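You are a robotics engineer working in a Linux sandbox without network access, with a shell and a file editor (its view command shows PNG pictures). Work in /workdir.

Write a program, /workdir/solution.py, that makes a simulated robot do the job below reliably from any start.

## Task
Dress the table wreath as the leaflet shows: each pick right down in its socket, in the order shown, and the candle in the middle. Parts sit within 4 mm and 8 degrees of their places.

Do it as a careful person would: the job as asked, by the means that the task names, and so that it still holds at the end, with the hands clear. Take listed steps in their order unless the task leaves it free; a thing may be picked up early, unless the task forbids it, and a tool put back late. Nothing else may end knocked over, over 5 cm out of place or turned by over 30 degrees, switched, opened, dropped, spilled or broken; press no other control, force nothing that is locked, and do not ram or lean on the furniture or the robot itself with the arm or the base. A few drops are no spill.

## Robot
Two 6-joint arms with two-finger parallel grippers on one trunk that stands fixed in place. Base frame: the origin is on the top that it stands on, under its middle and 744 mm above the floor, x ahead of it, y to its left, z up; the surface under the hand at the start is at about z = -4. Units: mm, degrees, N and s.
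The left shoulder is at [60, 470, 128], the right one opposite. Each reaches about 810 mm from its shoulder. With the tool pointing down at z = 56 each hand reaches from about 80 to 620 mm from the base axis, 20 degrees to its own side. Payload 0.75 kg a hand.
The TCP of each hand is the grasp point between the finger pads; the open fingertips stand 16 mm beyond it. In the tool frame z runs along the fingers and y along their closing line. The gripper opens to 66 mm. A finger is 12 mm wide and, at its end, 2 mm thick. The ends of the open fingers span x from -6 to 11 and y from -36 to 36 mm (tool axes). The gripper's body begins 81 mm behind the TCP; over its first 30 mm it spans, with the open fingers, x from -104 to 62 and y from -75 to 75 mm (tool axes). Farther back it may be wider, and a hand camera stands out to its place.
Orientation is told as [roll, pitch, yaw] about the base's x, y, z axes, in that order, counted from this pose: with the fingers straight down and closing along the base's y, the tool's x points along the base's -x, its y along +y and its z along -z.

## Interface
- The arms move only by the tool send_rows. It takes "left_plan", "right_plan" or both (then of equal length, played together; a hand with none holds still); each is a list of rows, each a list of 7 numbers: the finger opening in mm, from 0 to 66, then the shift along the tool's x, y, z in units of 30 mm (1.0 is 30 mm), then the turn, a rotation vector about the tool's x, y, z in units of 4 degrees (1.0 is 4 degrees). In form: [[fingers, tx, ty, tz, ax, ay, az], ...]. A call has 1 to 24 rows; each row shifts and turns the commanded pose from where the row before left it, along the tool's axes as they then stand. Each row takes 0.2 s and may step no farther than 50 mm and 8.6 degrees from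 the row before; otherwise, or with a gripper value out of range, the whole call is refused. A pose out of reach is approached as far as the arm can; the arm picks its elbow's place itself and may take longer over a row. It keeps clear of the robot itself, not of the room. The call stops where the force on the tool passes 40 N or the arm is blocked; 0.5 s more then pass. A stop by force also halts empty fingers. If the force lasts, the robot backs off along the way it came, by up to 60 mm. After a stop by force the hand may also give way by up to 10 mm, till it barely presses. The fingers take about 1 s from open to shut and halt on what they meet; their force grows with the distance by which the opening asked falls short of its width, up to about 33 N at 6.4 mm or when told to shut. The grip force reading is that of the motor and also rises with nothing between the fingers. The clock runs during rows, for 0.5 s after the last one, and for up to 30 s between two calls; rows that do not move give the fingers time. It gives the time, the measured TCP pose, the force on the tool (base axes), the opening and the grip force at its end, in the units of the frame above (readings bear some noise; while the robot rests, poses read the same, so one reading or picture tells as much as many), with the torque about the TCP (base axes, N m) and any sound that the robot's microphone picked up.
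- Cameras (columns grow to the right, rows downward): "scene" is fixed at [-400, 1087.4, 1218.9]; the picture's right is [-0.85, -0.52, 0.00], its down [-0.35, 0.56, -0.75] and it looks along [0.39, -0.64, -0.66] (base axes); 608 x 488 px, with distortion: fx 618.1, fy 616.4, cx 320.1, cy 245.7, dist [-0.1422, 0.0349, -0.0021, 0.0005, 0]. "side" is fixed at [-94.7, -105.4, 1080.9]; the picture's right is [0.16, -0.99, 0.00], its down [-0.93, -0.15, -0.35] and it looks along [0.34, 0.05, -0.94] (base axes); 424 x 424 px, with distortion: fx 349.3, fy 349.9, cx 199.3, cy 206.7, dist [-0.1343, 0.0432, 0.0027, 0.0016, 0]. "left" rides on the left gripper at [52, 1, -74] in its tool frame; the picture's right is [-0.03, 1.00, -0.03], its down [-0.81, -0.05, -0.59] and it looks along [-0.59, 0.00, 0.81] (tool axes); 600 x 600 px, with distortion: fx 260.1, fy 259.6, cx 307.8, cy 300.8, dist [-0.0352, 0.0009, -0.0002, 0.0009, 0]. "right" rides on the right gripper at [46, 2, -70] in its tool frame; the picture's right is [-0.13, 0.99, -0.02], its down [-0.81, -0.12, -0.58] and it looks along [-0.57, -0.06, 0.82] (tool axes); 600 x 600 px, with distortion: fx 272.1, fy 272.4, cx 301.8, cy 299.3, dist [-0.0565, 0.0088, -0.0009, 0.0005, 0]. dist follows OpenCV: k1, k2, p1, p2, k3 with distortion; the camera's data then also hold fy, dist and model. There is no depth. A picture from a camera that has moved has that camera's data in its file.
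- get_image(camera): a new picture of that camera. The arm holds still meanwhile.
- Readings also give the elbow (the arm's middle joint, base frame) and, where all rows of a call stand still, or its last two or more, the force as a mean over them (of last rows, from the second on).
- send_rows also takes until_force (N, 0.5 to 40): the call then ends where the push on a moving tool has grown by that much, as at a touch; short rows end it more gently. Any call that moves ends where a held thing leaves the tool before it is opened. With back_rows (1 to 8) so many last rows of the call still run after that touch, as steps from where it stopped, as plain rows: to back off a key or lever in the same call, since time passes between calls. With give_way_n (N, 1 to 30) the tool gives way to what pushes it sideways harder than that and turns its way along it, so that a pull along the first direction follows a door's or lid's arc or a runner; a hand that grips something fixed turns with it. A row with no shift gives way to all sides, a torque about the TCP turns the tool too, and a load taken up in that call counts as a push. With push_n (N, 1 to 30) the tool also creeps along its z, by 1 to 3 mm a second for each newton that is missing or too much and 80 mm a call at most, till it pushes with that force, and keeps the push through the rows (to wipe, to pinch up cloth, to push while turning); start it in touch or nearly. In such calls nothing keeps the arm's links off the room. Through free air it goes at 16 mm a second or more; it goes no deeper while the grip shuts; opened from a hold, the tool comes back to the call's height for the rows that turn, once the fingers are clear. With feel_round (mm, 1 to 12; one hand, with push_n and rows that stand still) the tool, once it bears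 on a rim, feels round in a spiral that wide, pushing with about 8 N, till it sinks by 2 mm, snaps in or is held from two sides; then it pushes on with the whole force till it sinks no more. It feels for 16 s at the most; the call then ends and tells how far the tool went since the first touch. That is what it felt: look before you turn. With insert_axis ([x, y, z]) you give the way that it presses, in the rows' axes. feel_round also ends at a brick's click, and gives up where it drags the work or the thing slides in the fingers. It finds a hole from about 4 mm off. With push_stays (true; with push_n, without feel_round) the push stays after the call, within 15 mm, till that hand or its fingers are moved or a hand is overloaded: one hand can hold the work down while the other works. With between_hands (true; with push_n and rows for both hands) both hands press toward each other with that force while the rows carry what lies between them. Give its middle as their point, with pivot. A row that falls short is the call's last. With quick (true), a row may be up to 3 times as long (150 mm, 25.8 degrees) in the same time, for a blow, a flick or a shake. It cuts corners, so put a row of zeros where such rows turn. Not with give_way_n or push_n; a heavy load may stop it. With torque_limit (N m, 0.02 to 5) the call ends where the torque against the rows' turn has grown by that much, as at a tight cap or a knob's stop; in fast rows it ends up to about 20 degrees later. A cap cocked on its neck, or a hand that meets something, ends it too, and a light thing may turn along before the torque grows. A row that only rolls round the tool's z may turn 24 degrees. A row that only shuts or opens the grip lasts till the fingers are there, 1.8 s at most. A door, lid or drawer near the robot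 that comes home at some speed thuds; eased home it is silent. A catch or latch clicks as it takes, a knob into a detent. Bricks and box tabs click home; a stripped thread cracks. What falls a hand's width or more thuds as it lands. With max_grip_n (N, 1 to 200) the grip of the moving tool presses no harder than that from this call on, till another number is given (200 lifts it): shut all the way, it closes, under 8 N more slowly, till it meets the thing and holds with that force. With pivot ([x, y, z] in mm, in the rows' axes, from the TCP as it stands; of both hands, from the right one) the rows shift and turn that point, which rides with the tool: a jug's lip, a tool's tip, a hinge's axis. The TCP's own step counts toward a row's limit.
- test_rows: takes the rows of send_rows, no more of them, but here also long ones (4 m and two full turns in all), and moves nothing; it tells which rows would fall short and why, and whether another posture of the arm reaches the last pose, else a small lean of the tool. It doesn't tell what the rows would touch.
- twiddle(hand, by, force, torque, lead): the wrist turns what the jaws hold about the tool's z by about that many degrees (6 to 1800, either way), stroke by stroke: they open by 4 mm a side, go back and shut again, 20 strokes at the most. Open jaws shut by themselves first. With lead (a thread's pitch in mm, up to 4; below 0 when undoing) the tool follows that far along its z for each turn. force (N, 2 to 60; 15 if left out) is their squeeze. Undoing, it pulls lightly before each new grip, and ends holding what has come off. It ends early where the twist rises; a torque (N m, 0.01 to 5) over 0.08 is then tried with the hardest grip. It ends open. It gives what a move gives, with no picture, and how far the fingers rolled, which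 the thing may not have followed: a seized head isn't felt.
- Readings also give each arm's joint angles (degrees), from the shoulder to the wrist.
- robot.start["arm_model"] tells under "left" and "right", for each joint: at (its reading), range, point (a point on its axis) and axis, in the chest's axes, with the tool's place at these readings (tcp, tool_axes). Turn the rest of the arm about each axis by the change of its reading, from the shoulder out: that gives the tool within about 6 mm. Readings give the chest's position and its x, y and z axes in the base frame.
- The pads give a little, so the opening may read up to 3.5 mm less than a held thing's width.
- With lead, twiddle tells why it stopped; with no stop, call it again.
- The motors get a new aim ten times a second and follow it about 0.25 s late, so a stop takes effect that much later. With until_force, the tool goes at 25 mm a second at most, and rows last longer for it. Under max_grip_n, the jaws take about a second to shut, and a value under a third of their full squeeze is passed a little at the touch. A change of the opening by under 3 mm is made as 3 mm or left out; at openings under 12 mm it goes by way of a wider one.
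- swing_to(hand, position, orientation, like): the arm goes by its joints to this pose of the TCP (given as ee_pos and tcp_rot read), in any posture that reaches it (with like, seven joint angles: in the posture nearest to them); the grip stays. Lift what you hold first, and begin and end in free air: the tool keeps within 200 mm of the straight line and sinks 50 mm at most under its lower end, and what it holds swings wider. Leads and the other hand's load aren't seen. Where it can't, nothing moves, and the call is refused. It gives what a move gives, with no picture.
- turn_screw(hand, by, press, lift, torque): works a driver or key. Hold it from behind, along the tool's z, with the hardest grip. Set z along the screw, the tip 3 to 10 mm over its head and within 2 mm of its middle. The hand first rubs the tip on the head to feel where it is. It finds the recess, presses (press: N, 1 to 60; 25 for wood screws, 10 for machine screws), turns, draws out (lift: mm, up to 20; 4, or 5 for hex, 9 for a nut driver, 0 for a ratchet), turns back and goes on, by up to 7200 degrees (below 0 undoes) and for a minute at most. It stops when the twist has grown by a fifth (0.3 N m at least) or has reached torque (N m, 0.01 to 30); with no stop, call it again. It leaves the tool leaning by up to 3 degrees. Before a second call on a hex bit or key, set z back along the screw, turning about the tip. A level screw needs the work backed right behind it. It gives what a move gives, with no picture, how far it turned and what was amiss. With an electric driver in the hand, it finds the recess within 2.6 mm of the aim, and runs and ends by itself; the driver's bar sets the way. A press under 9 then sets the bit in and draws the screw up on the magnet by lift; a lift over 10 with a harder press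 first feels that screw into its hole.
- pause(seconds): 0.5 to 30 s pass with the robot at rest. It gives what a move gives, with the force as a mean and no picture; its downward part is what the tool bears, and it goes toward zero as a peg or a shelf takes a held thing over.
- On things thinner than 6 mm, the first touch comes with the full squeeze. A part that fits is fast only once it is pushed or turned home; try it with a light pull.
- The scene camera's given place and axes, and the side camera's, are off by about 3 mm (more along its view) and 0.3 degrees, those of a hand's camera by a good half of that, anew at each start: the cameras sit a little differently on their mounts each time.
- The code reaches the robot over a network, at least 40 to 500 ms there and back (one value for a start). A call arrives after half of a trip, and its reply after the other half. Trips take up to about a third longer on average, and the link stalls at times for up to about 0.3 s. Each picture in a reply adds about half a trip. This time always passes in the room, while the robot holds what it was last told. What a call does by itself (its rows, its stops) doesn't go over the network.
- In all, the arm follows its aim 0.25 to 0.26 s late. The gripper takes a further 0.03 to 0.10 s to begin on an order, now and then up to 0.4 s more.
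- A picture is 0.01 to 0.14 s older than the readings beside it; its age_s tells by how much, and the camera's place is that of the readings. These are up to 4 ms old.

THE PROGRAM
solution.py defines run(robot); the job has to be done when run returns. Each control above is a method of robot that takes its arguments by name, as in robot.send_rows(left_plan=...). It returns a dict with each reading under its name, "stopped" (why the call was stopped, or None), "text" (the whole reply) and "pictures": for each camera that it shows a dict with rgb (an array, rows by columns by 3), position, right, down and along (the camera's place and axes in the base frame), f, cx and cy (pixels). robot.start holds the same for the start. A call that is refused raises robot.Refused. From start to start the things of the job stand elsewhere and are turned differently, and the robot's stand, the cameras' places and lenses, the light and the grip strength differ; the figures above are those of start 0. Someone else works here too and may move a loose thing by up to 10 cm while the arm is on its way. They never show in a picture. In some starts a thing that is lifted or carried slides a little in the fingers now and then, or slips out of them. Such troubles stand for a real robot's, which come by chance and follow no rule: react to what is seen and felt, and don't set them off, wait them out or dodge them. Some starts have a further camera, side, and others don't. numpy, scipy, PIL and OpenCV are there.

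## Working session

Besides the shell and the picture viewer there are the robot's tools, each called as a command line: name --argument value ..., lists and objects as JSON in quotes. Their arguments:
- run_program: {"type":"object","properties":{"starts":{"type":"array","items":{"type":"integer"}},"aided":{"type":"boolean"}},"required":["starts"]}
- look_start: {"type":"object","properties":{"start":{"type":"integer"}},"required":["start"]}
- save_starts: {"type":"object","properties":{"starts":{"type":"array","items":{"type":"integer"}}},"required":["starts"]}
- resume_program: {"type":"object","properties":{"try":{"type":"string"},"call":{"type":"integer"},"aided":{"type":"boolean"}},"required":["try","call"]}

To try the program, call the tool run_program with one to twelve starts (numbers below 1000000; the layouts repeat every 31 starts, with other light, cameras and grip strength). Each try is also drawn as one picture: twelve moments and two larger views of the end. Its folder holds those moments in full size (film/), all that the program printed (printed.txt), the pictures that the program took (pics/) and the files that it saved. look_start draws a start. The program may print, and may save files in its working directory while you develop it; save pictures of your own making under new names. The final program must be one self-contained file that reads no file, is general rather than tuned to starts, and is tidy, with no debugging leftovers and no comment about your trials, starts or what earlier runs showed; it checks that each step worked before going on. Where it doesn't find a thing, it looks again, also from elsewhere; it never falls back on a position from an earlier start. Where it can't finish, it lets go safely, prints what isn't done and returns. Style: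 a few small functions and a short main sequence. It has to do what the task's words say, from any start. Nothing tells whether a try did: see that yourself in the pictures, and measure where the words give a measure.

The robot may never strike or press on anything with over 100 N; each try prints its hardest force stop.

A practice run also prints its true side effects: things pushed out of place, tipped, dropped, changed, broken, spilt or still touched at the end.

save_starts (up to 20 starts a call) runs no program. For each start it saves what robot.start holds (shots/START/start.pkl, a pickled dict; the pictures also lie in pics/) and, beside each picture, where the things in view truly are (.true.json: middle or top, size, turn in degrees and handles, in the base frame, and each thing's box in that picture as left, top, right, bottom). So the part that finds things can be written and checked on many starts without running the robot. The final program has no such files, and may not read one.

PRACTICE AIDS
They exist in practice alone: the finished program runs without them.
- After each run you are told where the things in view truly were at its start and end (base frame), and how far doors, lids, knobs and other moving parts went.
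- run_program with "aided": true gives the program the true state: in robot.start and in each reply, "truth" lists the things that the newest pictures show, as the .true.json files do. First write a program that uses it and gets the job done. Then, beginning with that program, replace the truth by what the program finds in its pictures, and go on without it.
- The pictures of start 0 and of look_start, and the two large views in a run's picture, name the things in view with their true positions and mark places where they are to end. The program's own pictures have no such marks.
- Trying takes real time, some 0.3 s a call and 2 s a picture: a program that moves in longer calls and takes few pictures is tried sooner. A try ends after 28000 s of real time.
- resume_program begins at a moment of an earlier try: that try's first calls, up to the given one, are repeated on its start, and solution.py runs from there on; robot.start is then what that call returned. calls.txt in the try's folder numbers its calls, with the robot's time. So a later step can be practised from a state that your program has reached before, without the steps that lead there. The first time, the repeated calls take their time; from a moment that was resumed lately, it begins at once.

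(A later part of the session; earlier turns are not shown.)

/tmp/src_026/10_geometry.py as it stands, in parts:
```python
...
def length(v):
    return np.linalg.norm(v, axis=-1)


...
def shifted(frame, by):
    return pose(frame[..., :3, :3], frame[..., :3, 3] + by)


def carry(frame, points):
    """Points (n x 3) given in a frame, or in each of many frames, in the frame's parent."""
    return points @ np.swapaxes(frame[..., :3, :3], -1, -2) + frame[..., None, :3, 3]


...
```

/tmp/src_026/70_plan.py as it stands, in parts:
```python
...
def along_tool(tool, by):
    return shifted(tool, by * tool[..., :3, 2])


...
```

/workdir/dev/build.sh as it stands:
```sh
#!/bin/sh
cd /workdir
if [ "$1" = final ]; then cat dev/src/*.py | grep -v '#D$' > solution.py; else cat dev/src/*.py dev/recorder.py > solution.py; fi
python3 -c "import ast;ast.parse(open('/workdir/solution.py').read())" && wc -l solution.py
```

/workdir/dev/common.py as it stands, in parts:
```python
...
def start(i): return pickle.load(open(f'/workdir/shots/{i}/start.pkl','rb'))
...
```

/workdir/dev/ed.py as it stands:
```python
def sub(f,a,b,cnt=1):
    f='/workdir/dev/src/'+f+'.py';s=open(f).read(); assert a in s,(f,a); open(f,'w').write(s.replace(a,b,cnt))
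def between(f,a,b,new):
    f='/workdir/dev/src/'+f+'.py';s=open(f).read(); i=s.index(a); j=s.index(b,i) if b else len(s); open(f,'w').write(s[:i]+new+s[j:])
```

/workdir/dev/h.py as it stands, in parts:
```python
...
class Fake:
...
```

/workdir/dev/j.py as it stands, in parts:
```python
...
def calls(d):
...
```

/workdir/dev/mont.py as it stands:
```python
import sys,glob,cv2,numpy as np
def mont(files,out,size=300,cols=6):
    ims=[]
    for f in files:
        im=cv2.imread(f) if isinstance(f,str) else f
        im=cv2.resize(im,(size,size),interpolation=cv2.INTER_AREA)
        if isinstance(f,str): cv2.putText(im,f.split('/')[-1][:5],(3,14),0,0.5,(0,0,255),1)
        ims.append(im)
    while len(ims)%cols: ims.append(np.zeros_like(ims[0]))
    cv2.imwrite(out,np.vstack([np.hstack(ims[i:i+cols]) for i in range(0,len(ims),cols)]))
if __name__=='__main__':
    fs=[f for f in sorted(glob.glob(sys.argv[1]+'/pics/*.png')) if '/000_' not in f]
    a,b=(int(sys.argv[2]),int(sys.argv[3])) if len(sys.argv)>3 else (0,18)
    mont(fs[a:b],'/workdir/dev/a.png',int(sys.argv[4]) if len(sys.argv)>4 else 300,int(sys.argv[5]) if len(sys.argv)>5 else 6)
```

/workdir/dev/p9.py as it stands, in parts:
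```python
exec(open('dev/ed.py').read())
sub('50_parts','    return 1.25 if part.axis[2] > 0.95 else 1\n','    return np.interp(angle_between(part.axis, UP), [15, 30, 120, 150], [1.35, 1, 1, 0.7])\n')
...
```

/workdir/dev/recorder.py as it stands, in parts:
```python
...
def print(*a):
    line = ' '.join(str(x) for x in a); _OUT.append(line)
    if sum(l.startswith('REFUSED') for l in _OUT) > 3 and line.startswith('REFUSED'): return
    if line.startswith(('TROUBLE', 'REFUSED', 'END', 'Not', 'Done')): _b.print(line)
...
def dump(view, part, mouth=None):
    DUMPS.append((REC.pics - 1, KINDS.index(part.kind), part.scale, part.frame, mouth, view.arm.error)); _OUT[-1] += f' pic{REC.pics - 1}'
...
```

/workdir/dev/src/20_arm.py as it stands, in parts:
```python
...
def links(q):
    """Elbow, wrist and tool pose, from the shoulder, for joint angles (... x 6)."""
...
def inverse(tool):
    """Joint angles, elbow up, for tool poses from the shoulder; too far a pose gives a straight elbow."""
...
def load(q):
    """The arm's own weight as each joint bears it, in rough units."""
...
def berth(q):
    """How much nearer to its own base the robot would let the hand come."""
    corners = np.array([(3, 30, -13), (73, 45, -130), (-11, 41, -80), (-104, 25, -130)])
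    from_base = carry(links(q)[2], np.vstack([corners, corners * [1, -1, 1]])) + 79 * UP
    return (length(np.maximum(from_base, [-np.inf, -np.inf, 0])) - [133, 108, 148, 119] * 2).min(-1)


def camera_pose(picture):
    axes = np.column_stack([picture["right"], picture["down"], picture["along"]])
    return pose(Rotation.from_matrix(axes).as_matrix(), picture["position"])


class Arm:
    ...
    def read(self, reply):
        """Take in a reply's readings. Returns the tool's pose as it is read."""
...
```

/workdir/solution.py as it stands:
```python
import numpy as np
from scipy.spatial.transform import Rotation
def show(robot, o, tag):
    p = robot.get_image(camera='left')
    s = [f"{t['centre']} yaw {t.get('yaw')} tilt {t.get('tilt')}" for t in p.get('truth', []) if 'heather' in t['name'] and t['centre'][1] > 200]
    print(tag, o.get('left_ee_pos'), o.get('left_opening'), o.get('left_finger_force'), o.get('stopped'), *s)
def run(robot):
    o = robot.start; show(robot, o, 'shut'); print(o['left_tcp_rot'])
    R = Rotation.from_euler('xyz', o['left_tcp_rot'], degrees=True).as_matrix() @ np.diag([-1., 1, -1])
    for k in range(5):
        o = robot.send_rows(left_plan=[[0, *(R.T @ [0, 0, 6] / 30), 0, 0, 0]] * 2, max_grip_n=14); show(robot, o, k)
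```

View /workdir/dev/a.png

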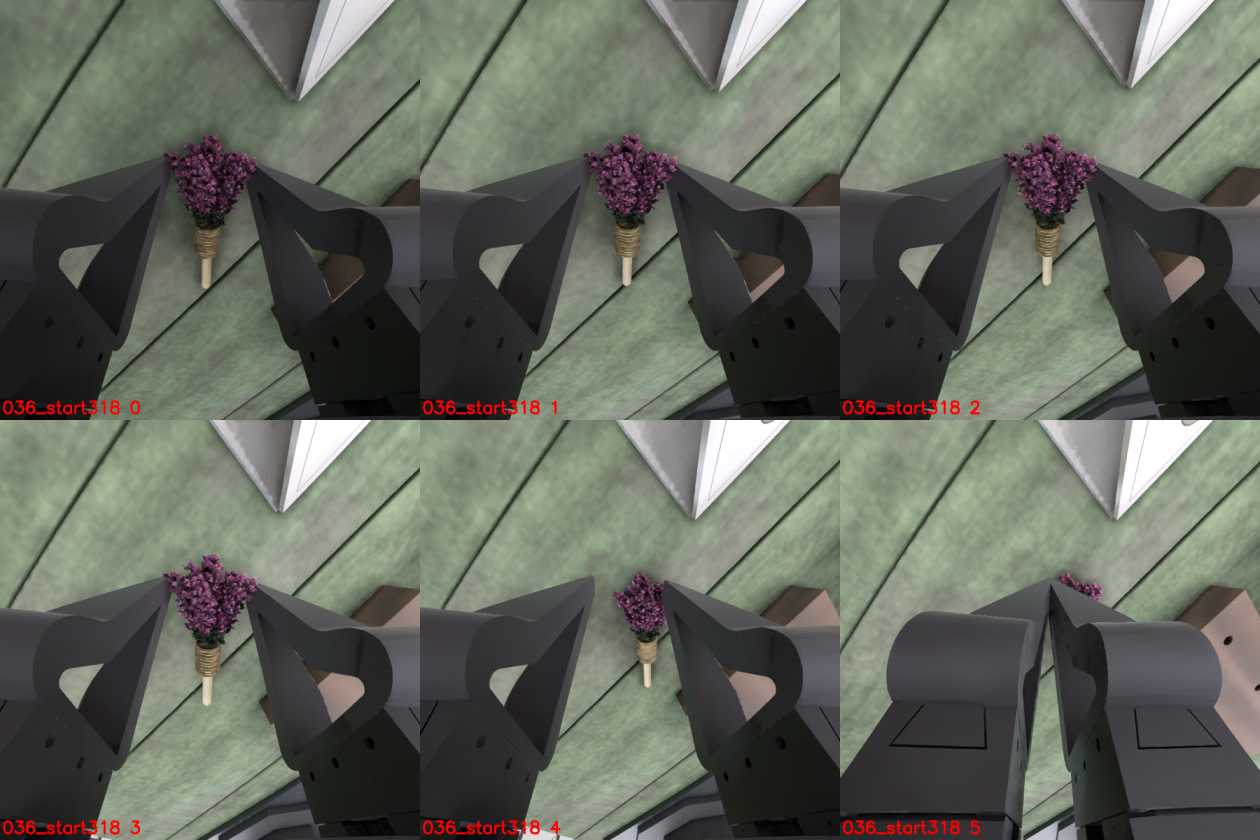

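```bash
cd /workdir && sed -n '330,353p' runs/035_start320/out.txt | grep -v step | cut -c1-160; grep -h -A1 gripped runs/035_*/out.txt | grep held | sed 's/.*moved//' | awk '{printf "%s; ", $0}' | sed 's/pic[0-9]*//g; s/  */ /g'; echo; sh dev/build.sh final; awk 'length>120' solution.py | wc -l; cat > dev/verify.py <<'E'
"""Check 'truly, at the end' numbers: dev/verify.py 'wx wy yaw; p x y z; c x y z; ...'"""
E
```

```text
      held [0.3 0.1 1.1] [28.2  1.1 44.7] moved [ 0.7 -0.1  0. ] 0.62 pic92
    left [ 0.1 -0.3  0.2] [-0. -0.  1.] 0.64 truth [-0.9 -0.4 -0.3] tilt 2 mine 0
  costs [[338.6]]
MOVE pine cone right -> None lean 115 cost 62 call 529
      route 9 10.4 20
    close [ 0.4 -0.3 -0.5] [ 0.9 -0.4  0.2] 0.79 truth [ 0.7 -0.6  0.1] tilt 76 mine 78
    at [-0.7 -0.  -0. ]
    gripped 36.89986094267267
    left [0.4 0.7 0. ] [-0.  -1.   0.2] 0.14 truth [13.3  5.8 -5.2] tilt 72 mine 77
  costs [[2.6]]
MOVE pine cone right -> 1 lean 33 cost 3 call 557
    close [8.3 0.8 3.6] [-0.2 -0.7  0.7] 0.27 truth [ 2.6  8.8 -2.3] tilt 72 mine 45
Trouble: the pine cone is not where it was.
  white [0.2 0.1 0.7]
 [-4.2 -0.2 5.1] 0.67 ; [-5.3 -0.5 3.8] 0.79 ; [-4.1 -1.5 4.5] 0.76 ; [-0.1 0.3 -0.3] 0.84 ; [ 0.2 -0.3 0.7] 0.66 ; [-1.6 0.1 1.7] 0.6 ; [-2.5 -0.2 1.9] 0.74 ; [ 3.8 -3.1 -0.7] 0.82 ; [-1. 0.5 0.7] 0.82 ; [0.7 0.5 1.7] 0.72 ; [-2.8 -3. 2.2] 0.79 ; [-2.4 -0. 2. ] 0.69 ; [-0.1 0.7 1.1] 0.68 ; [-0.5 -1.4 0.6] 0.71 ; [-3.2 -0.5 2.4] 0.68 ; [-4.9 -2.7 3.2] 0.6 ; [ 0.6 -0.2 -0.6] 0.84 ; [-0.5 -0.7 0.8] 0.6 ; [-3.3 -1.4 3.1] 0.67 ; [0.2 0.3 0.2] 0.74 ; [ 3. -7.5 -2.5] 0.75 ; [ 3.7 -4.1 -0.1] 0.78 ; [0.3 0.1 1. ] 0.83 ; [-1.4 0.9 1.2] 0.66 ; [-3.8 -4.5 2.7] 0.68 ; [ 0.7 0.5 -0. ] 0.71 ; [-0.5 -0.6 1.4] 0.85 ; [-4.1 2.3 3.7] 0.8 ; [-2.9 -1.8 3.5] 0.78 ; [ 1.2 0.3 -1.4] 0.77 ;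 [-2.6 0.5 3. ] 0.66 ; [-1.2 -0.4 1.3] 0.63 ; [-4.4 -1.8 4.4] 0.68 ; [-0.5 -3.1 0.6] 0.78 ; [ 0.8 0.1 -0.6] 0.84 ; [ 0.7 1.5 -1.3] 0.85 ; [-3.5 1.7 3.2] 0.71 ; [1.2 0.5 1. ] 0.7 ; [ 0.5 -0.8 0.7] 0.68 ; 
1254 solution.py
0
```

run_program --starts '[326,327,328,329,330,331,332,333]'

```text
start 326: the program ran to its end; ended at 1121 s after 856 calls; force stops 0; side effects: none; picture: runs/037_start326/film.png
truly, at the start (base frame, mm): straw wreath middle [354.0, 3.0, 20.0], turned -91.0 degrees; pumpkin pick middle [280.0, -399.0, 28.0], turned 158.0 degrees; pine cone pick middle [99.0, -101.0, 12.0], turned -41.0 degrees; gourd pick middle [266.0, -273.0, 33.0], turned -138.0 degrees; heather pick middle [470.0, -254.0, 8.0], turned 85.0 degrees; pumpkin pick middle [358.0, 301.0, 32.0], turned 111.0 degrees; pine cone pick middle [367.0, 227.0, 40.0], turned -89.0 degrees; gourd pick middle [427.0, 310.0, 33.0], turned -4.0 degrees; heather pick middle [497.0, 209.0, 8.0], turned 169.0 degrees; pumpkin pick middle [411.0, -371.0, 28.0], turned 178.0 degrees; pine cone pick middle [213.0, -185.0, 40.0], turned 179.0 degrees; gourd pick middle [297.0, 219.0, 33.0], turned 175.0 degrees; heather pick middle [280.0, -198.0, 45.0], turned -22.0 degrees; pillar candle middle [304.0, 370.0, 34.0], turned 38.0 degrees; pick holder middle [362.0, 264.0, 10.0], turned -83.0 degrees; leaflet middle [621.0, 11.0, 121.0], turned -103.0 degrees
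truly, at the end (base frame, mm): straw wreath middle [354.0, 4.0, 20.0], turned -91.0 degrees; pumpkin pick middle [352.0, -99.0, 46.0], turned -120.0 degrees; pine cone pick middle [403.0, -87.0, 55.0], turned 80.0 degrees; gourd pick middle [442.0, -50.0, 48.0], turned 150.0 degrees; heather pick middle [456.0, 0.0, 60.0], turned -174.0 degrees; pumpkin pick middle [444.0, 53.0, 46.0], turned 179.0 degrees; pine cone pick middle [406.0, 92.0, 55.0], turned -129.0 degrees; gourd pick middle [264.0, -46.0, 48.0], turned 39.0 degrees; heather pick middle [305.0, 95.0, 60.0], turned 106.0 degrees; pumpkin pick middle [265.0, 57.0, 46.0], turned 113.0 degrees; pine cone pick middle [251.0, 6.0, 55.0], turned -57.0 degrees; gourd pick middle [356.0, 107.0, 48.0], turned 162.0 degrees; heather pick middle [301.0, -86.0, 60.0], turned 128.0 degrees; pillar candle middle [353.0, 4.0, 53.0], turned -140.0 degrees; pick holder middle [274.0, -238.0, 10.0], turned -102.0 degrees; pick holder middle [362.0, 265.0, 10.0], turned -83.0 degrees
Done: the wreath is dressed.

start 327: the program ran to its end; ended at 1228 s after 890 calls; force stops 0; side effects: none; picture: runs/037_start327/film.png
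truly, at the start (base frame, mm): straw wreath middle [298.0, -50.0, 19.0], turned -92.0 degrees; pumpkin pick middle [229.0, -401.0, 26.0], turned 116.0 degrees; pine cone pick middle [47.0, -298.0, 10.0], turned 10.0 degrees; gourd pick middle [363.0, 190.0, 32.0], turned -161.0 degrees; heather pick middle [423.0, -251.0, 44.0], turned 37.0 degrees; pumpkin pick middle [361.0, -339.0, 30.0], turned -74.0 degrees; pine cone pick middle [385.0, 263.0, 38.0], turned -81.0 degrees; gourd pick middle [88.0, -139.0, 28.0], turned -10.0 degrees; heather pick middle [505.0, 192.0, 6.0], turned -13.0 degrees; pumpkin pick middle [432.0, -330.0, 30.0], turned -51.0 degrees; pine cone pick middle [454.0, 243.0, 38.0], turned -166.0 degrees; gourd pick middle [294.0, 210.0, 32.0], turned -157.0 degrees; heather pick middle [353.0, -260.0, 44.0], turned -3.0 degrees; pillar candle middle [172.0, 284.0, 33.0], turned -143.0 degrees; pick holder middle [374.0, 226.0, 8.0], turned -107.0 degrees; pick holder middle [356.0, -301.0, 8.0], turned -83.0 degrees
truly, at the end (base frame, mm): straw wreath middle [298.0, -50.0, 19.0], turned -92.0 degrees; pumpkin pick middle [392.0, -1.0, 46.0], turned -32.0 degrees; pine cone pick middle [346.0, -144.0, 54.0], turned 111.0 degrees; gourd pick middle [301.0, 56.0, 47.0], turned -173.0 degrees; heather pick middle [405.0, -52.0, 60.0], turned 149.0 degrees; pumpkin pick middle [208.0, 7.0, 46.0], turned -121.0 degrees; pine cone pick middle [193.0, -45.0, 54.0], turned 138.0 degrees; gourd pick middle [388.0, -106.0, 47.0], turned -81.0 degrees; heather pick middle [249.0, 46.0, 60.0], turned -32.0 degrees; pumpkin pick middle [294.0, -155.0, 46.0], turned -169.0 degrees; pine cone pick middle [353.0, 40.0, 54.0], turned 149.0 degrees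; gourd pick middle [204.0, -99.0, 47.0], turned 104.0 degrees; heather pick middle [243.0, -139.0, 60.0], turned -127.0 degrees; pillar candle middle [297.0, -49.0, 52.0], turned -12.0 degrees; pick holder middle [356.0, -301.0, 8.0], turned -83.0 degrees; pick holder middle [374.0, 226.0, 8.0], turned -107.0 degrees
Done: the wreath is dressed.

start 328: the program ran to its end; ended at 1313 s after 917 calls; force stops 0; side effects: none; picture: runs/037_start328/film.png
truly, at the start (base frame, mm): straw wreath middle [351.0, 31.0, 25.0], turned -82.0 degrees; pumpkin pick middle [156.0, 230.0, 33.0], turned 127.0 degrees; pine cone pick middle [147.0, -281.0, 15.0], turned 14.0 degrees; gourd pick middle [357.0, 258.0, 39.0], turned -122.0 degrees; heather pick middle [394.0, -241.0, 53.0], turned 7.0 degrees; pumpkin pick middle [278.0, 272.0, 38.0], turned -158.0 degrees; pine cone pick middle [372.0, 342.0, 47.0], turned 43.0 degrees; gourd pick middle [84.0, -164.0, 35.0], turned -159.0 degrees; heather pick middle [507.0, 149.0, 11.0], turned 28.0 degrees; pumpkin pick middle [285.0, -291.0, 38.0], turned 18.0 degrees; pine cone pick middle [519.0, 270.0, 14.0], turned 99.0 degrees; gourd pick middle [359.0, -322.0, 39.0], turned 21.0 degrees; heather pick middle [322.0, -210.0, 53.0], turned -33.0 degrees; pillar candle middle [197.0, -452.0, 41.0], turned 102.0 degrees; pick holder middle [364.0, 300.0, 13.0], turned -100.0 degrees; pick holder middle [303.0, -251.0, 13.0], turned -113.0 degrees
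truly, at the end (base frame, mm): straw wreath middle [351.0, 31.0, 25.0], turned -82.0 degrees; pumpkin pick middle [443.0, 103.0, 55.0], turned -169.0 degrees; pine cone pick middle [424.0, -60.0, 64.0], turned 39.0 degrees; gourd pick middle [333.0, 147.0, 56.0], turned -150.0 degrees; heather pick middle [278.0, 125.0, 70.0], turned -11.0 degrees; pumpkin pick middle [242.0, 74.0, 55.0], turned 41.0 degrees; pine cone pick middle [234.0, 13.0, 64.0], turned 41.0 degrees; gourd pick middle [460.0, -12.0, 56.0], turned 113.0 degrees; heather pick middle [468.0, 49.0, 70.0], turned 18.0 degrees; pumpkin pick middle [368.0, -85.0, 55.0], turned 47.0 degrees; pine cone pick middle [394.0, 139.0, 64.0], turned -107.0 degrees; gourd pick middle [259.0, -41.0, 56.0], turned 26.0 degrees; heather pick middle [309.0, -80.0, 70.0], turned 78.0 degrees; pillar candle middle [351.0, 30.0, 62.0], turned 70.0 degrees; pick holder middle [364.0, 300.0, 13.0], turned -100.0 degrees; pick holder middle [303.0, -251.0, 13.0], turned -113.0 degrees
Trouble: a move was refused (it found no way there; nothing moved).
Done: the wreath is dressed.

start 329: the program ran to its end; ended at 2091 s after 1329 calls; force stops 0; side effects: none; picture: runs/037_start329/film.png
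truly, at the start (base frame, mm): straw wreath middle [301.0, -8.0, 24.0], turned -64.0 degrees; pumpkin pick middle [305.0, -410.0, 32.0], turned 168.0 degrees; pine cone pick middle [133.0, -253.0, 16.0], turned -98.0 degrees; gourd pick middle [420.0, -316.0, 38.0], turned 70.0 degrees; heather pick middle [548.0, -205.0, 11.0], turned -116.0 degrees; pumpkin pick middle [279.0, 313.0, 36.0], turned -71.0 degrees; pine cone pick middle [287.0, 235.0, 44.0], turned -102.0 degrees; gourd pick middle [327.0, -261.0, 38.0], turned 157.0 degrees; heather pick middle [416.0, 255.0, 11.0], turned -5.0 degrees; pumpkin pick middle [514.0, -356.0, 32.0], turned -71.0 degrees; pine cone pick middle [456.0, 314.0, 16.0], turned -172.0 degrees; gourd pick middle [140.0, 256.0, 34.0], turned 46.0 degrees; heather pick middle [395.0, -238.0, 50.0], turned 6.0 degrees; pillar candle middle [42.0, 333.0, 39.0], turned 35.0 degrees; pick holder middle [409.0, -278.0, 13.0], turned -74.0 degrees; pick holder middle [283.0, 274.0, 13.0], turned -84.0 degrees
truly, at the end (base frame, mm): straw wreath middle [301.0, -8.0, 24.0], turned -64.0 degrees; pumpkin pick middle [348.0, -106.0, 52.0], turned -96.0 degrees; pine cone pick middle [204.0, -55.0, 60.0], turned -156.0 degrees; gourd pick middle [408.0, -17.0, 53.0], turned 64.0 degrees; heather pick middle [293.0, -117.0, 66.0], turned -88.0 degrees; pumpkin pick middle [363.0, 80.0, 52.0], turned 32.0 degrees; pine cone pick middle [310.0, 100.0, 60.0], turned -130.0 degrees; gourd pick middle [241.0, -97.0, 53.0], turned -20.0 degrees; heather pick middle [397.0, 39.0, 66.0], turned -98.0 degrees; pumpkin pick middle [194.0, 1.0, 52.0], turned 98.0 degrees; pine cone pick middle [391.0, -69.0, 60.0], turned -27.0 degrees;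 gourd pick middle [255.0, 90.0, 53.0], turned 73.0 degrees; heather pick middle [213.0, 51.0, 66.0], turned -172.0 degrees; pillar candle middle [302.0, -8.0, 59.0], turned -153.0 degrees; pick holder middle [283.0, 281.0, 13.0], turned -81.0 degrees; pick holder middle [408.0, -278.0, 13.0], turned -74.0 degrees
Trouble: a move was refused (it found no way there; nothing moved).
Trouble: a move was refused (it found no way there; nothing moved).
Trouble: a move was refused (it found no way there; nothing moved).
Trouble: the heather is not where it was.
Done: the wreath is dressed.

start 330: the program ran to its end; ended at 1004 s after 771 calls; force stops 0; side effects: none; picture: runs/037_start330/film.png
truly, at the start (base frame, mm): straw wreath middle [339.0, -23.0, 21.0], turned -91.0 degrees; pumpkin pick middle [601.0, -261.0, 29.0], turned -66.0 degrees; pine cone pick middle [275.0, -339.0, 43.0], turned -151.0 degrees; gourd pick middle [333.0, 191.0, 36.0], turned 41.0 degrees; heather pick middle [417.0, -222.0, 49.0], turned 36.0 degrees; pumpkin pick middle [354.0, -324.0, 34.0], turned -108.0 degrees; pine cone pick middle [324.0, 277.0, 43.0], turned -13.0 degrees; gourd pick middle [259.0, -254.0, 36.0], turned -113.0 degrees; heather pick middle [412.0, 198.0, 49.0], turned -164.0 degrees; pumpkin pick middle [96.0, 170.0, 29.0], turned -72.0 degrees; pine cone pick middle [404.0, 286.0, 43.0], turned -85.0 degrees; gourd pick middle [320.0, -445.0, 31.0], turned 82.0 degrees; heather pick middle [340.0, -237.0, 49.0], turned 1.0 degrees; pillar candle middle [79.0, 336.0, 37.0], turned 115.0 degrees; pick holder middle [329.0, 234.0, 9.0], turned -84.0 degrees; pick holder middle [346.0, -282.0, 9.0], turned -79.0 degrees
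truly, at the end (base frame, mm): straw wreath middle [339.0, -23.0, 21.0], turned -91.0 degrees; pumpkin pick middle [238.0, 38.0, 51.0], turned -96.0 degrees; pine cone pick middle [396.0, -126.0, 60.0], turned -77.0 degrees; gourd pick middle [341.0, 95.0, 53.0], turned 11.0 degrees; heather pick middle [458.0, -26.0, 67.0], turned 135.0 degrees; pumpkin pick middle [337.0, -140.0, 51.0], turned 117.0 degrees; pine cone pick middle [220.0, -19.0, 60.0], turned -166.0 degrees; gourd pick middle [236.0, -80.0, 53.0], turned 66.0 degrees; heather pick middle [281.0, 80.0, 67.0], turned 174.0 degrees; pumpkin pick middle [443.0, 34.0, 51.0], turned 24.0 degrees; pine cone pick middle [400.0, 78.0, 60.0], turned 30.0 degrees; gourd pick middle [440.0, -83.0, 53.0], turned 82.0 degrees; heather pick middle [278.0, -122.0, 67.0], turned 5.0 degrees; pillar candle middle [339.0, -22.0, 59.0], turned -115.0 degrees; pick holder middle [346.0, -282.0, 9.0], turned -79.0 degrees; pick holder middle [329.0, 234.0, 9.0], turned -84.0 degrees
Done: the wreath is dressed.

start 331: the program ran to its end; ended at 1252 s after 819 calls; force stops 0; side effects: none; picture: runs/037_start331/film.png
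truly, at the start (base frame, mm): straw wreath middle [332.0, -11.0, 19.0], turned -99.0 degrees; pumpkin pick middle [192.0, -298.0, 28.0], turned -2.0 degrees; pine cone pick middle [297.0, -325.0, 38.0], turned -173.0 degrees; gourd pick middle [348.0, 195.0, 33.0], turned 178.0 degrees; heather pick middle [457.0, -229.0, 46.0], turned 30.0 degrees; pumpkin pick middle [271.0, 196.0, 32.0], turned 162.0 degrees; pine cone pick middle [454.0, -310.0, 40.0], turned -146.0 degrees; gourd pick middle [293.0, 355.0, 29.0], turned 35.0 degrees; heather pick middle [424.0, 196.0, 46.0], turned -171.0 degrees; pumpkin pick middle [349.0, 276.0, 32.0], turned -172.0 degrees; pine cone pick middle [517.0, 259.0, 11.0], turned -9.0 degrees; gourd pick middle [378.0, -310.0, 33.0], turned 125.0 degrees; heather pick middle [381.0, -231.0, 46.0], turned -10.0 degrees; pillar candle middle [105.0, -341.0, 35.0], turned 146.0 degrees; pick holder middle [348.0, 236.0, 8.0], turned -91.0 degrees; pick holder middle [378.0, -269.0, 8.0], turned -90.0 degrees
truly, at the end (base frame, mm): straw wreath middle [332.0, -11.0, 19.0], turned -99.0 degrees; pumpkin pick middle [315.0, -122.0, 48.0], turned 49.0 degrees; pine cone pick middle [371.0, -114.0, 57.0], turned 100.0 degrees; gourd pick middle [349.0, 99.0, 50.0], turned 164.0 degrees; heather pick middle [443.0, -29.0, 63.0], turned 129.0 degrees; pumpkin pick middle [244.0, 59.0, 48.0], turned 26.0 degrees; pine cone pick middle [220.0, 6.0, 57.0], turned 160.0 degrees; gourd pick middle [228.0, -51.0, 50.0], turned 111.0 degrees; heather pick middle [293.0, 93.0, 63.0], turned -73.0 degrees; pumpkin pick middle [436.0, 30.0, 48.0], turned -161.0 degrees; pine cone pick middle [402.0, 78.0, 57.0], turned 53.0 degrees;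 gourd pick middle [420.0, -81.0, 50.0], turned 126.0 degrees; heather pick middle [263.0, -98.0, 63.0], turned -114.0 degrees; pillar candle middle [331.0, -11.0, 55.0], turned -142.0 degrees; pick holder middle [378.0, -269.0, 8.0], turned -90.0 degrees; pick holder middle [348.0, 236.0, 8.0], turned -91.0 degrees
Done: the wreath is dressed.

start 332: the program ran to its end; ended at 1126 s after 836 calls; force stops 0; side effects: none; picture: runs/037_start332/film.png
truly, at the start (base frame, mm): straw wreath middle [346.0, 4.0, 21.0], turned -71.0 degrees; pumpkin pick middle [44.0, 227.0, 29.0], turned 145.0 degrees; pine cone pick middle [231.0, -379.0, 12.0], turned 33.0 degrees; gourd pick middle [447.0, 262.0, 35.0], turned 67.0 degrees; heather pick middle [433.0, -249.0, 49.0], turned 39.0 degrees; pumpkin pick middle [359.0, -338.0, 33.0], turned -155.0 degrees; pine cone pick middle [272.0, 238.0, 42.0], turned -92.0 degrees; gourd pick middle [277.0, -258.0, 35.0], turned -36.0 degrees; heather pick middle [416.0, 183.0, 49.0], turned 175.0 degrees; pumpkin pick middle [374.0, 289.0, 33.0], turned 102.0 degrees; pine cone pick middle [345.0, 212.0, 42.0], turned -65.0 degrees; gourd pick middle [437.0, -334.0, 35.0], turned -108.0 degrees; heather pick middle [357.0, -253.0, 49.0], turned -7.0 degrees; pillar candle middle [409.0, -439.0, 37.0], turned 136.0 degrees; pick holder middle [360.0, 251.0, 9.0], turned -110.0 degrees; pick holder middle [357.0, -297.0, 9.0], turned -87.0 degrees
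truly, at the end (base frame, mm): straw wreath middle [346.0, 4.0, 21.0], turned -71.0 degrees; pumpkin pick middle [234.0, 25.0, 50.0], turned -151.0 degrees; pine cone pick middle [432.0, -71.0, 59.0], turned 120.0 degrees; gourd pick middle [309.0, 111.0, 52.0], turned 171.0 degrees; heather pick middle [261.0, 79.0, 65.0], turned 173.0 degrees; pumpkin pick middle [384.0, -105.0, 50.0], turned 122.0 degrees; pine cone pick middle [239.0, -34.0, 59.0], turned 149.0 degrees; gourd pick middle [458.0, -18.0, 52.0], turned 46.0 degrees; heather pick middle [452.0, 42.0, 65.0], turned -171.0 degrees; pumpkin pick middle [421.0, 91.0, 50.0], turned -176.0 degrees; pine cone pick middle [368.0, 114.0, 59.0], turned -88.0 degrees; gourd pick middle [272.0, -82.0, 52.0], turned -71.0 degrees; heather pick middle [326.0, -110.0, 65.0], turned -110.0 degrees; pillar candle middle [345.0, 4.0, 57.0], turned -143.0 degrees; pick holder middle [357.0, -297.0, 9.0], turned -87.0 degrees; pick holder middle [360.0, 251.0, 9.0], turned -110.0 degrees
Done: the wreath is dressed.

start 333: the program ran to its end; ended at 1109 s after 820 calls; force stops 0; side effects: none; picture: runs/037_start333/film.png
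truly, at the start (base frame, mm): straw wreath middle [353.0, -5.0, 18.0], turned -95.0 degrees; pumpkin pick middle [67.0, 286.0, 26.0], turned -173.0 degrees; pine cone pick middle [239.0, -313.0, 38.0], turned -48.0 degrees; gourd pick middle [520.0, 255.0, 31.0], turned -48.0 degrees; heather pick middle [413.0, -200.0, 6.0], turned -3.0 degrees; pumpkin pick middle [442.0, 186.0, 29.0], turned 12.0 degrees; pine cone pick middle [162.0, -243.0, 38.0], turned -116.0 degrees; gourd pick middle [449.0, 262.0, 31.0], turned 34.0 degrees; heather pick middle [512.0, 177.0, 43.0], turned -176.0 degrees; pumpkin pick middle [383.0, -333.0, 26.0], turned -53.0 degrees; pine cone pick middle [169.0, -319.0, 38.0], turned 32.0 degrees; gourd pick middle [151.0, 134.0, 27.0], turned -63.0 degrees; heather pick middle [235.0, -235.0, 43.0], turned -5.0 degrees; pillar candle middle [192.0, -389.0, 32.0], turned 133.0 degrees; pick holder middle [446.0, 224.0, 7.0], turned -96.0 degrees; pick holder middle [236.0, -275.0, 7.0], turned -85.0 degrees
truly, at the end (base frame, mm): straw wreath middle [353.0, -5.0, 18.0], turned -95.0 degrees; pumpkin pick middle [268.0, 54.0, 45.0], turned -102.0 degrees; pine cone pick middle [249.0, 3.0, 53.0], turned -96.0 degrees; gourd pick middle [362.0, 98.0, 46.0], turned 61.0 degrees; heather pick middle [456.0, -15.0, 58.0], turned -171.0 degrees; pumpkin pick middle [448.0, 39.0, 45.0], turned -83.0 degrees; pine cone pick middle [412.0, 80.0, 53.0], turned -45.0 degrees; gourd pick middle [259.0, -50.0, 46.0], turned 104.0 degrees; heather pick middle [310.0, 88.0, 58.0], turned -95.0 degrees; pumpkin pick middle [345.0, -109.0, 45.0], turned -4.0 degrees; pine cone pick middle [398.0, -99.0, 53.0], turned -122.0 degrees; gourd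 pick middle [439.0, -64.0, 46.0], turned -85.0 degrees; heather pick middle [292.0, -91.0, 58.0], turned -22.0 degrees; pillar candle middle [353.0, -6.0, 51.0], turned -31.0 degrees; pick holder middle [236.0, -275.0, 7.0], turned -85.0 degrees; pick holder middle [445.0, 224.0, 7.0], turned -95.0 degrees
Done: the wreath is dressed.
```

```bash
cd /workdir && cmp solution.py runs/037_start333/solution.py && echo same-as-tried; cat > dev/verify.py <<'E'
import sys,numpy as np
for line in sys.stdin.read().strip().split('\n'):
    s,w,*rest=[p.split() for p in line.split(';')];wx,wy,yaw=map(float,w)
    P=[np.array(r,float).reshape(-1,3) for r in rest];z=[p[:,0]-wx+1j*(p[:,1]-wy) for p in P]
    R=np.abs(np.concatenate(z[:4])).mean();ok=True;off=0
    for k in range(4):
        n=np.round((np.angle(z[k],deg=True)-yaw)/30)%12;ok&=sorted(n)==[k,k+4,k+8]
        off=max(off,abs(z[k]-R*np.exp(1j*np.radians(yaw+30*n))).max())
    print(s[0],'pattern',ok,'worst pick %.1f mm'%off,'candle %.1f mm'%abs(z[4][0]),'height spread',max(np.ptp(p[:,2]) for p in P))
E
python3 dev/verify.py <<'E'
326;354 4 -91;352 -99 46 444 53 46 265 57 46;403 -87 55 406 92 55 251 6 55;442 -50 48 264 -46 48 356 107 48;456 0 60 305 95 60 301 -86 60;353 4 53
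327;298 -50 -92;392 -1 46 208 7 46 294 -155 46;346 -144 54 193 -45 54 353 40 54;301 56 47 388 -106 47 204 -99 47;405 -52 60 249 46 60 243 -139 60;297 -49 52
328;351 31 -82;443 103 55 242 74 55 368 -85 55;424 -60 64 234 13 64 394 139 64;333 147 56 460 -12 56 259 -41 56;278 125 70 468 49 70 309 -80 70;351 30 62
329;301 -8 -64;348 -106 52 363 80 52 194 1 52;204 -55 60 310 100 60 391 -69 60;408 -17 53 241 -97 53 255 90 53;293 -117 66 397 39 66 213 51 66;302 -8 59
330;339 -23 -91;238 38 51 337 -140 51 443 34 51;396 -126 60 220 -19 60 400 78 60;341 95 53 236 -80 53 440 -83 53;458 -26 67 281 80 67 278 -122 67;339 -22 59
331;332 -11 -99;315 -122 48 244 59 48 436 30 48;371 -114 57 220 6 57 402 78 57;349 99 50 228 -51 50 420 -81 50;443 -29 63 293 93 63 263 -98 63;331 -11 55
332;346 4 -71;234 25 50 384 -105 50 421 91 50;432 -71 59 239 -34 59 368 114 59;309 111 52 458 -18 52 272 -82 52;261 79 65 452 42 65 326 -110 65;345 4 57
333;353 -5 -95;268 54 45 448 39 45 345 -109 45;249 3 53 412 80 53 398 -99 53;362 98 46 259 -50 46 439 -64 46;456 -15 58 310 88 58 292 -91 58;353 -6 51
E
python3 - <<'E'
import glob,json,os,numpy as np
exec(open('/workdir/dev/h.py').read())
for s in (328,329):
    d=f'/workdir/runs/037_start{s}'
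    t=''.join({'send_rows':'R','swing_to':'s','get_image':'|'}[l.split()[3]]+('!' if len(l.split())>4 else '') for l in open(d+'/calls.txt'))
    segs=t.split('|');fs=[f for f in sorted(glob.glob(d+'/pics/*.png'),key=lambda f:int(os.path.basename(f).split('_')[0])) if '/000_' not in f]
    side=''.join(os.path.basename(f).split('_')[1][0] for f in fs)
    for i in range(1,len(fs)-21):
        if side[i:i+22]=='l'*11+'r'*11 and all(len(x)<7 for x in segs[i+1:i+22]): print(s,i,side[i-3:i],segs[i-3:i+1])
E
```

```text
same-as-tried
326 pattern True worst pick 2.4 mm candle 1.0 mm height spread 0.0
327 pattern True worst pick 2.6 mm candle 1.4 mm height spread 0.0
328 pattern True worst pick 2.9 mm candle 1.0 mm height spread 0.0
329 pattern True worst pick 2.2 mm candle 1.0 mm height spread 0.0
330 pattern True worst pick 2.2 mm candle 1.0 mm height spread 0.0
331 pattern True worst pick 2.1 mm candle 1.0 mm height spread 0.0
332 pattern True worst pick 2.8 mm candle 1.0 mm height spread 0.0
333 pattern True worst pick 1.6 mm candle 1.0 mm height spread 0.0
328 45 lrr ['RR', 'RsRsR', 'Rs', 'ssssRRRsRRs']
328 155 lll ['Rsssss', 'ssssssssssss', 'RR', 'RsRRs']
329 53 lll ['RR', 'RRsR', 'RRs', 'ssssRRsRs']
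329 77 rll ['Rs', 'RsRRs', 'RRs', 'ssssRRsRs']
329 101 rll ['Rs', 'RsRs', 'Rs', 'ssssRRsRs']
329 197 lll ['sRRRRsssssssRR', 'RsR', 'RRs', 'RRsRs']
329 239 rrr ['Rsssss', 'ssssssssssss', 'RR', 'RsRRs']
```

View /workdir/runs/037_start329/film.png

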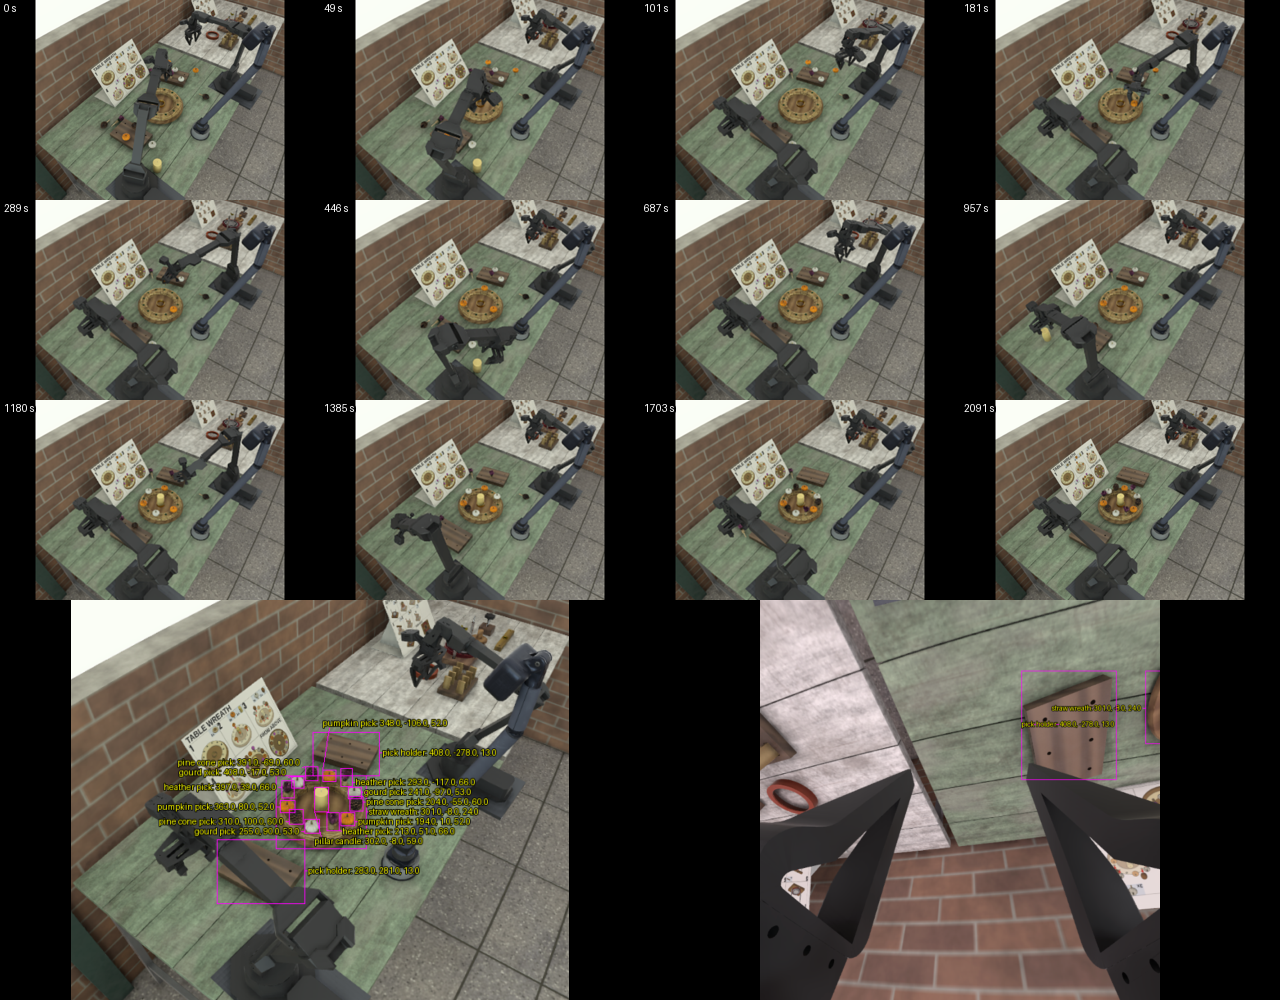

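```bash
cd /workdir && cat > dev/t37.py <<'E'
exec(open('/workdir/dev/h.py').read())
A,Rf=pickle.load(open('/workdir/dev/ref.pkl','rb'))
C=np.array([(3, 30, -13), (73, 45, -130), (-11, 41, -80), (-104, 25, -130),(-10,75,-90)],float)
def dists(q):
    fb=carry(links(q)[2],np.vstack([C,C*[1,-1,1]]))+79*UP
    d=length(np.maximum(fb,[-np.inf,-np.inf,0]));return np.minimum(d[...,:len(C)],d[...,len(C):])
OUT=[]
for s,idx in ((328,[44]),(329,[52,76,100,124])):
    d=f'/workdir/runs/037_start{s}'
    st=pickle.load(open(f'/workdir/shots/{s}/start.pkl','rb'));arms={n:Arm(Fake(st),n) for n in('left','right')}
    fs=[f for f in sorted(glob.glob(d+'/pics/*.png'),key=lambda f:int(os.path.basename(f).split('_')[0])) if '/000_' not in f]
    for i in idx:
        j=json.load(open(fs[i][:-3]+'json'));a=arms[fs[i].split('_')[-1][:-4]]
        t=shifted(camera_pose(j)@np.linalg.inv(a.mount),-a.shoulder)
        for by in (20,38,52,58):
            q=inverse(along_tool(t,by));c=q-a.lag(q,np.clip(q-inverse(t),-1,1));OUT.append((s,i,by,c))
            print(s,i,by,np.round(c),berth(c).round(1),dists(c).round(0),links(c)[2][:3,3].round(0))
print(np.sort(dists(A),axis=0)[[0,3,10]].round(0))
pickle.dump(OUT,open('/workdir/dev/ref2.pkl','wb'))
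E
echo
```

```text
(no output)
```

save_starts --starts '[328,329]'

```text
shots/328: start.pkl, pics/000_scene.true.json, pics/000_right.true.json, pics/000_left.true.json, pics/000_side.true.json
shots/329: start.pkl, pics/000_scene.true.json, pics/000_right.true.json, pics/000_left.true.json, pics/000_side.true.json
```

```bash
cd /workdir && python3 dev/t37.py; awk '$1>=504 && $1<=509' runs/035_start323/calls.txt
```

```text
328 44 20 [ 22. -14. 134.  -9.  88. 164.] 33.9 [167. 298. 216. 253. 223.] [153.  30. -21.]
328 44 38 [ 21. -13. 137.  -9.  84. 164.] 19.9 [153. 283. 199. 236. 206.] [146.  24. -37.]
328 44 52 [ 21. -12. 140.  -9.  81. 164.] 9.5 [142. 271. 186. 222. 193.] [141.  19. -49.]
328 44 58 [ 21. -12. 141. -10.  80. 164.] 5.2 [138. 266. 181. 216. 187.] [138.  17. -55.]
329 52 20 [-112.  -10.  133.   10.   90. -165.] 34.9 [168. 298. 218. 260. 224.] [ -26. -156.  -22.]
329 52 38 [-112.  -10.  136.   11.   86. -165.] 20.6 [154. 283. 202. 242. 207.] [ -19. -149.  -37.]
329 52 52 [-111.   -9.  138.   11.   83. -165.] 9.9 [143. 271. 189. 229. 194.] [ -14. -143.  -50.]
329 52 58 [-111.   -9.  139.   11.   82. -165.] 5.5 [138. 266. 183. 223. 188.] [ -12. -140.  -55.]
329 76 20 [-111.  -10.  132.    9.   90. -165.] 36.4 [169. 301. 220. 261. 227.] [ -26. -156.  -22.]
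329 76 38 [-110.   -9.  135.   10.   87. -165.] 21.9 [155. 286. 204. 244. 210.] [ -20. -149.  -37.]
329 76 52 [-110.   -9.  138.   10.   84. -165.] 11.0 [144. 274. 191. 230. 197.] [ -15. -142.  -49.]
329 76 58 [-110.   -9.  139.   10.   83. -165.] 6.5 [139. 269. 185. 224. 191.] [ -13. -139.  -54.]
329 100 20 [-109.  -15.  134.    8.   87. -164.] 33.9 [167. 298. 215. 251. 222.] [ -23. -154.  -21.]
329 100 38 [-108.  -14.  138.    8.   83. -164.] 20.0 [153. 283. 199. 233. 205.] [ -18. -147.  -37.]
329 100 52 [-108.  -13.  140.    9.   80. -164.] 9.8 [143. 272. 186. 219. 192.] [ -14. -141.  -50.]
329 100 58 [-108.  -13.  141.    9.   79. -164.] 5.7 [139. 267. 180. 214. 187.] [ -12. -139.  -55.]
329 124 20 [-102.   11.  122.    5.  103.    8.] 52.8 [186. 296. 254. 336. 266.] [ -21. -171.  -34.]
329 124 38 [-102.   10.  126.    5.   99.    8.] 35.6 [169. 278. 237. 320. 249.] [ -16. -157.  -44.]
329 124 52 [-102.   10.  129.    5.   97.    8.] 22.3 [155. 264. 223. 308. 236.] [ -13. -146.  -52.]
329 124 58 [-102.   10.  130.    5.   96.    8.] 16.6 [150. 258. 217. 303. 230.] [ -11. -141.  -55.]
[[132. 158. 157. 119. 143.]
 [132. 159. 157. 122. 144.]
 [134. 161. 169. 135. 149.]]
504 757.1 s swing_to
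505 758.2 s swing_to
506 759.3 s swing_to
507 761.7 s send_rows
508 766.1 s send_rows
509 770.1 s send_rows
```

```bash
cd /workdir && cat > dev/t38.py <<'E'
exec(open('/workdir/dev/h.py').read())
rows=[]
for f in sorted(glob.glob('/workdir/runs/0[123]*/log.pkl')):
    try: L=pickle.load(open(f,'rb'))
    except Exception: continue
    for k,(n,kw,o) in enumerate(L):
        if n=='swing_to' and kw.get('like') is not None and not isinstance(o,str) and L[k-1][0]=='swing_to':
            s=1 if kw['hand']=='left' else -1
            if np.hypot(kw['position'][0]-60,kw['position'][1]-470*s)>175: continue
            q=np.delete(kw['like'],2)*[-s,1,1,-s,1,-s]
            fb=carry(links(q)[2],np.array([(3,30,-13),(3,-30,-13.)]))+79*UP
            d=length(np.maximum(fb,[-np.inf,-np.inf,0])).min()
            if d<143: print(f[14:27],round(d),q.round(),links(q)[2][:3,3].round(),o[kw['hand']+'_opening'])
E
python3 dev/t38.py | tail -20
```

```text
019_start82/l 141 [-66.  -3. 137.  -9.  84. 164.] [  28. -138.  -61.] 56.1
019_start82/l 136 [-66.  -3. 138.  -9.  83. 164.] [  25. -135.  -65.] 56.1
020_start113/ 140 [-67.  -8. 139.  -9.  81. 163.] [  27. -138.  -59.] 56.4
020_start113/ 135 [-67.  -8. 140.  -9.  80. 163.] [  25. -135.  -64.] 56.4
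020_start142/ 142 [ -14.   -5.  137.   15.   86. -163.] [145.  17. -48.] 56.0
020_start142/ 137 [ -13.   -5.  138.   15.   85. -164.] [142.  20. -53.] 56.0
020_start149/ 141 [-101.   -2.  140.   12.   76. -163.] [  11. -148.  -84.] 61.7
023_start192/ 143 [  31.   -7.  140.    6.   79. -164.] [111.  88. -67.] 54.5
023_start205/ 141 [-120.   -0.  136.   16.   89. -165.] [ -20. -144.  -52.] 52.1
023_start205/ 142 [-112.   -9.  139.   11.   83. -164.] [ -16. -142.  -52.] 52.1
023_start205/ 137 [-112.   -8.  140.   11.   81. -165.] [ -14. -139.  -58.] 52.1
023_start210/ 134 [-63.  -1. 138. -16.  86. 165.] [  10. -140.  -57.] 55.8
023_start210/ 143 [-117.    1.  134.   16.   92. -163.] [ -14. -144.  -44.] 55.8
023_start210/ 133 [-58.   1. 137. -19.  89. 164.] [  13. -142.  -55.] 55.8
023_start210/ 134 [-63.  -1. 137. -16.  86. 165.] [  11. -141.  -57.] 55.8
023_start210/ 141 [-90.  -6. 138.   1.  83.  12.] [   5. -135.  -62.] 61.6
025_start207/ 141 [ 83.  -7. 138.  -8.  82. 164.] [ 46. 133. -59.] 62.3
025_start207/ 137 [ 82.  -6. 140.  -8.  81. 164.] [ 47. 130. -65.] 62.3
027_start207/ 143 [ 89.   2. 135. -12.  89. 164.] [ 45. 137. -57.] 62.0
027_start207/ 138 [ 88.   2. 136. -12.  87. 164.] [ 46. 133. -61.] 62.0
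```

```bash
cd /workdir && python3 - <<'E'
exec(open('dev/ed.py').read())
sub('20_arm','[133, 108, 148, 119] * 2','[137, 108, 148, 119] * 2')
E
sh dev/build.sh final; diff solution.py runs/037_start333/solution.py
```

```text
1254 solution.py
146c146
<     return (length(np.maximum(from_base, [-np.inf, -np.inf, 0])) - [137, 108, 148, 119] * 2).min(-1)
---
>     return (length(np.maximum(from_base, [-np.inf, -np.inf, 0])) - [133, 108, 148, 119] * 2).min(-1)
```

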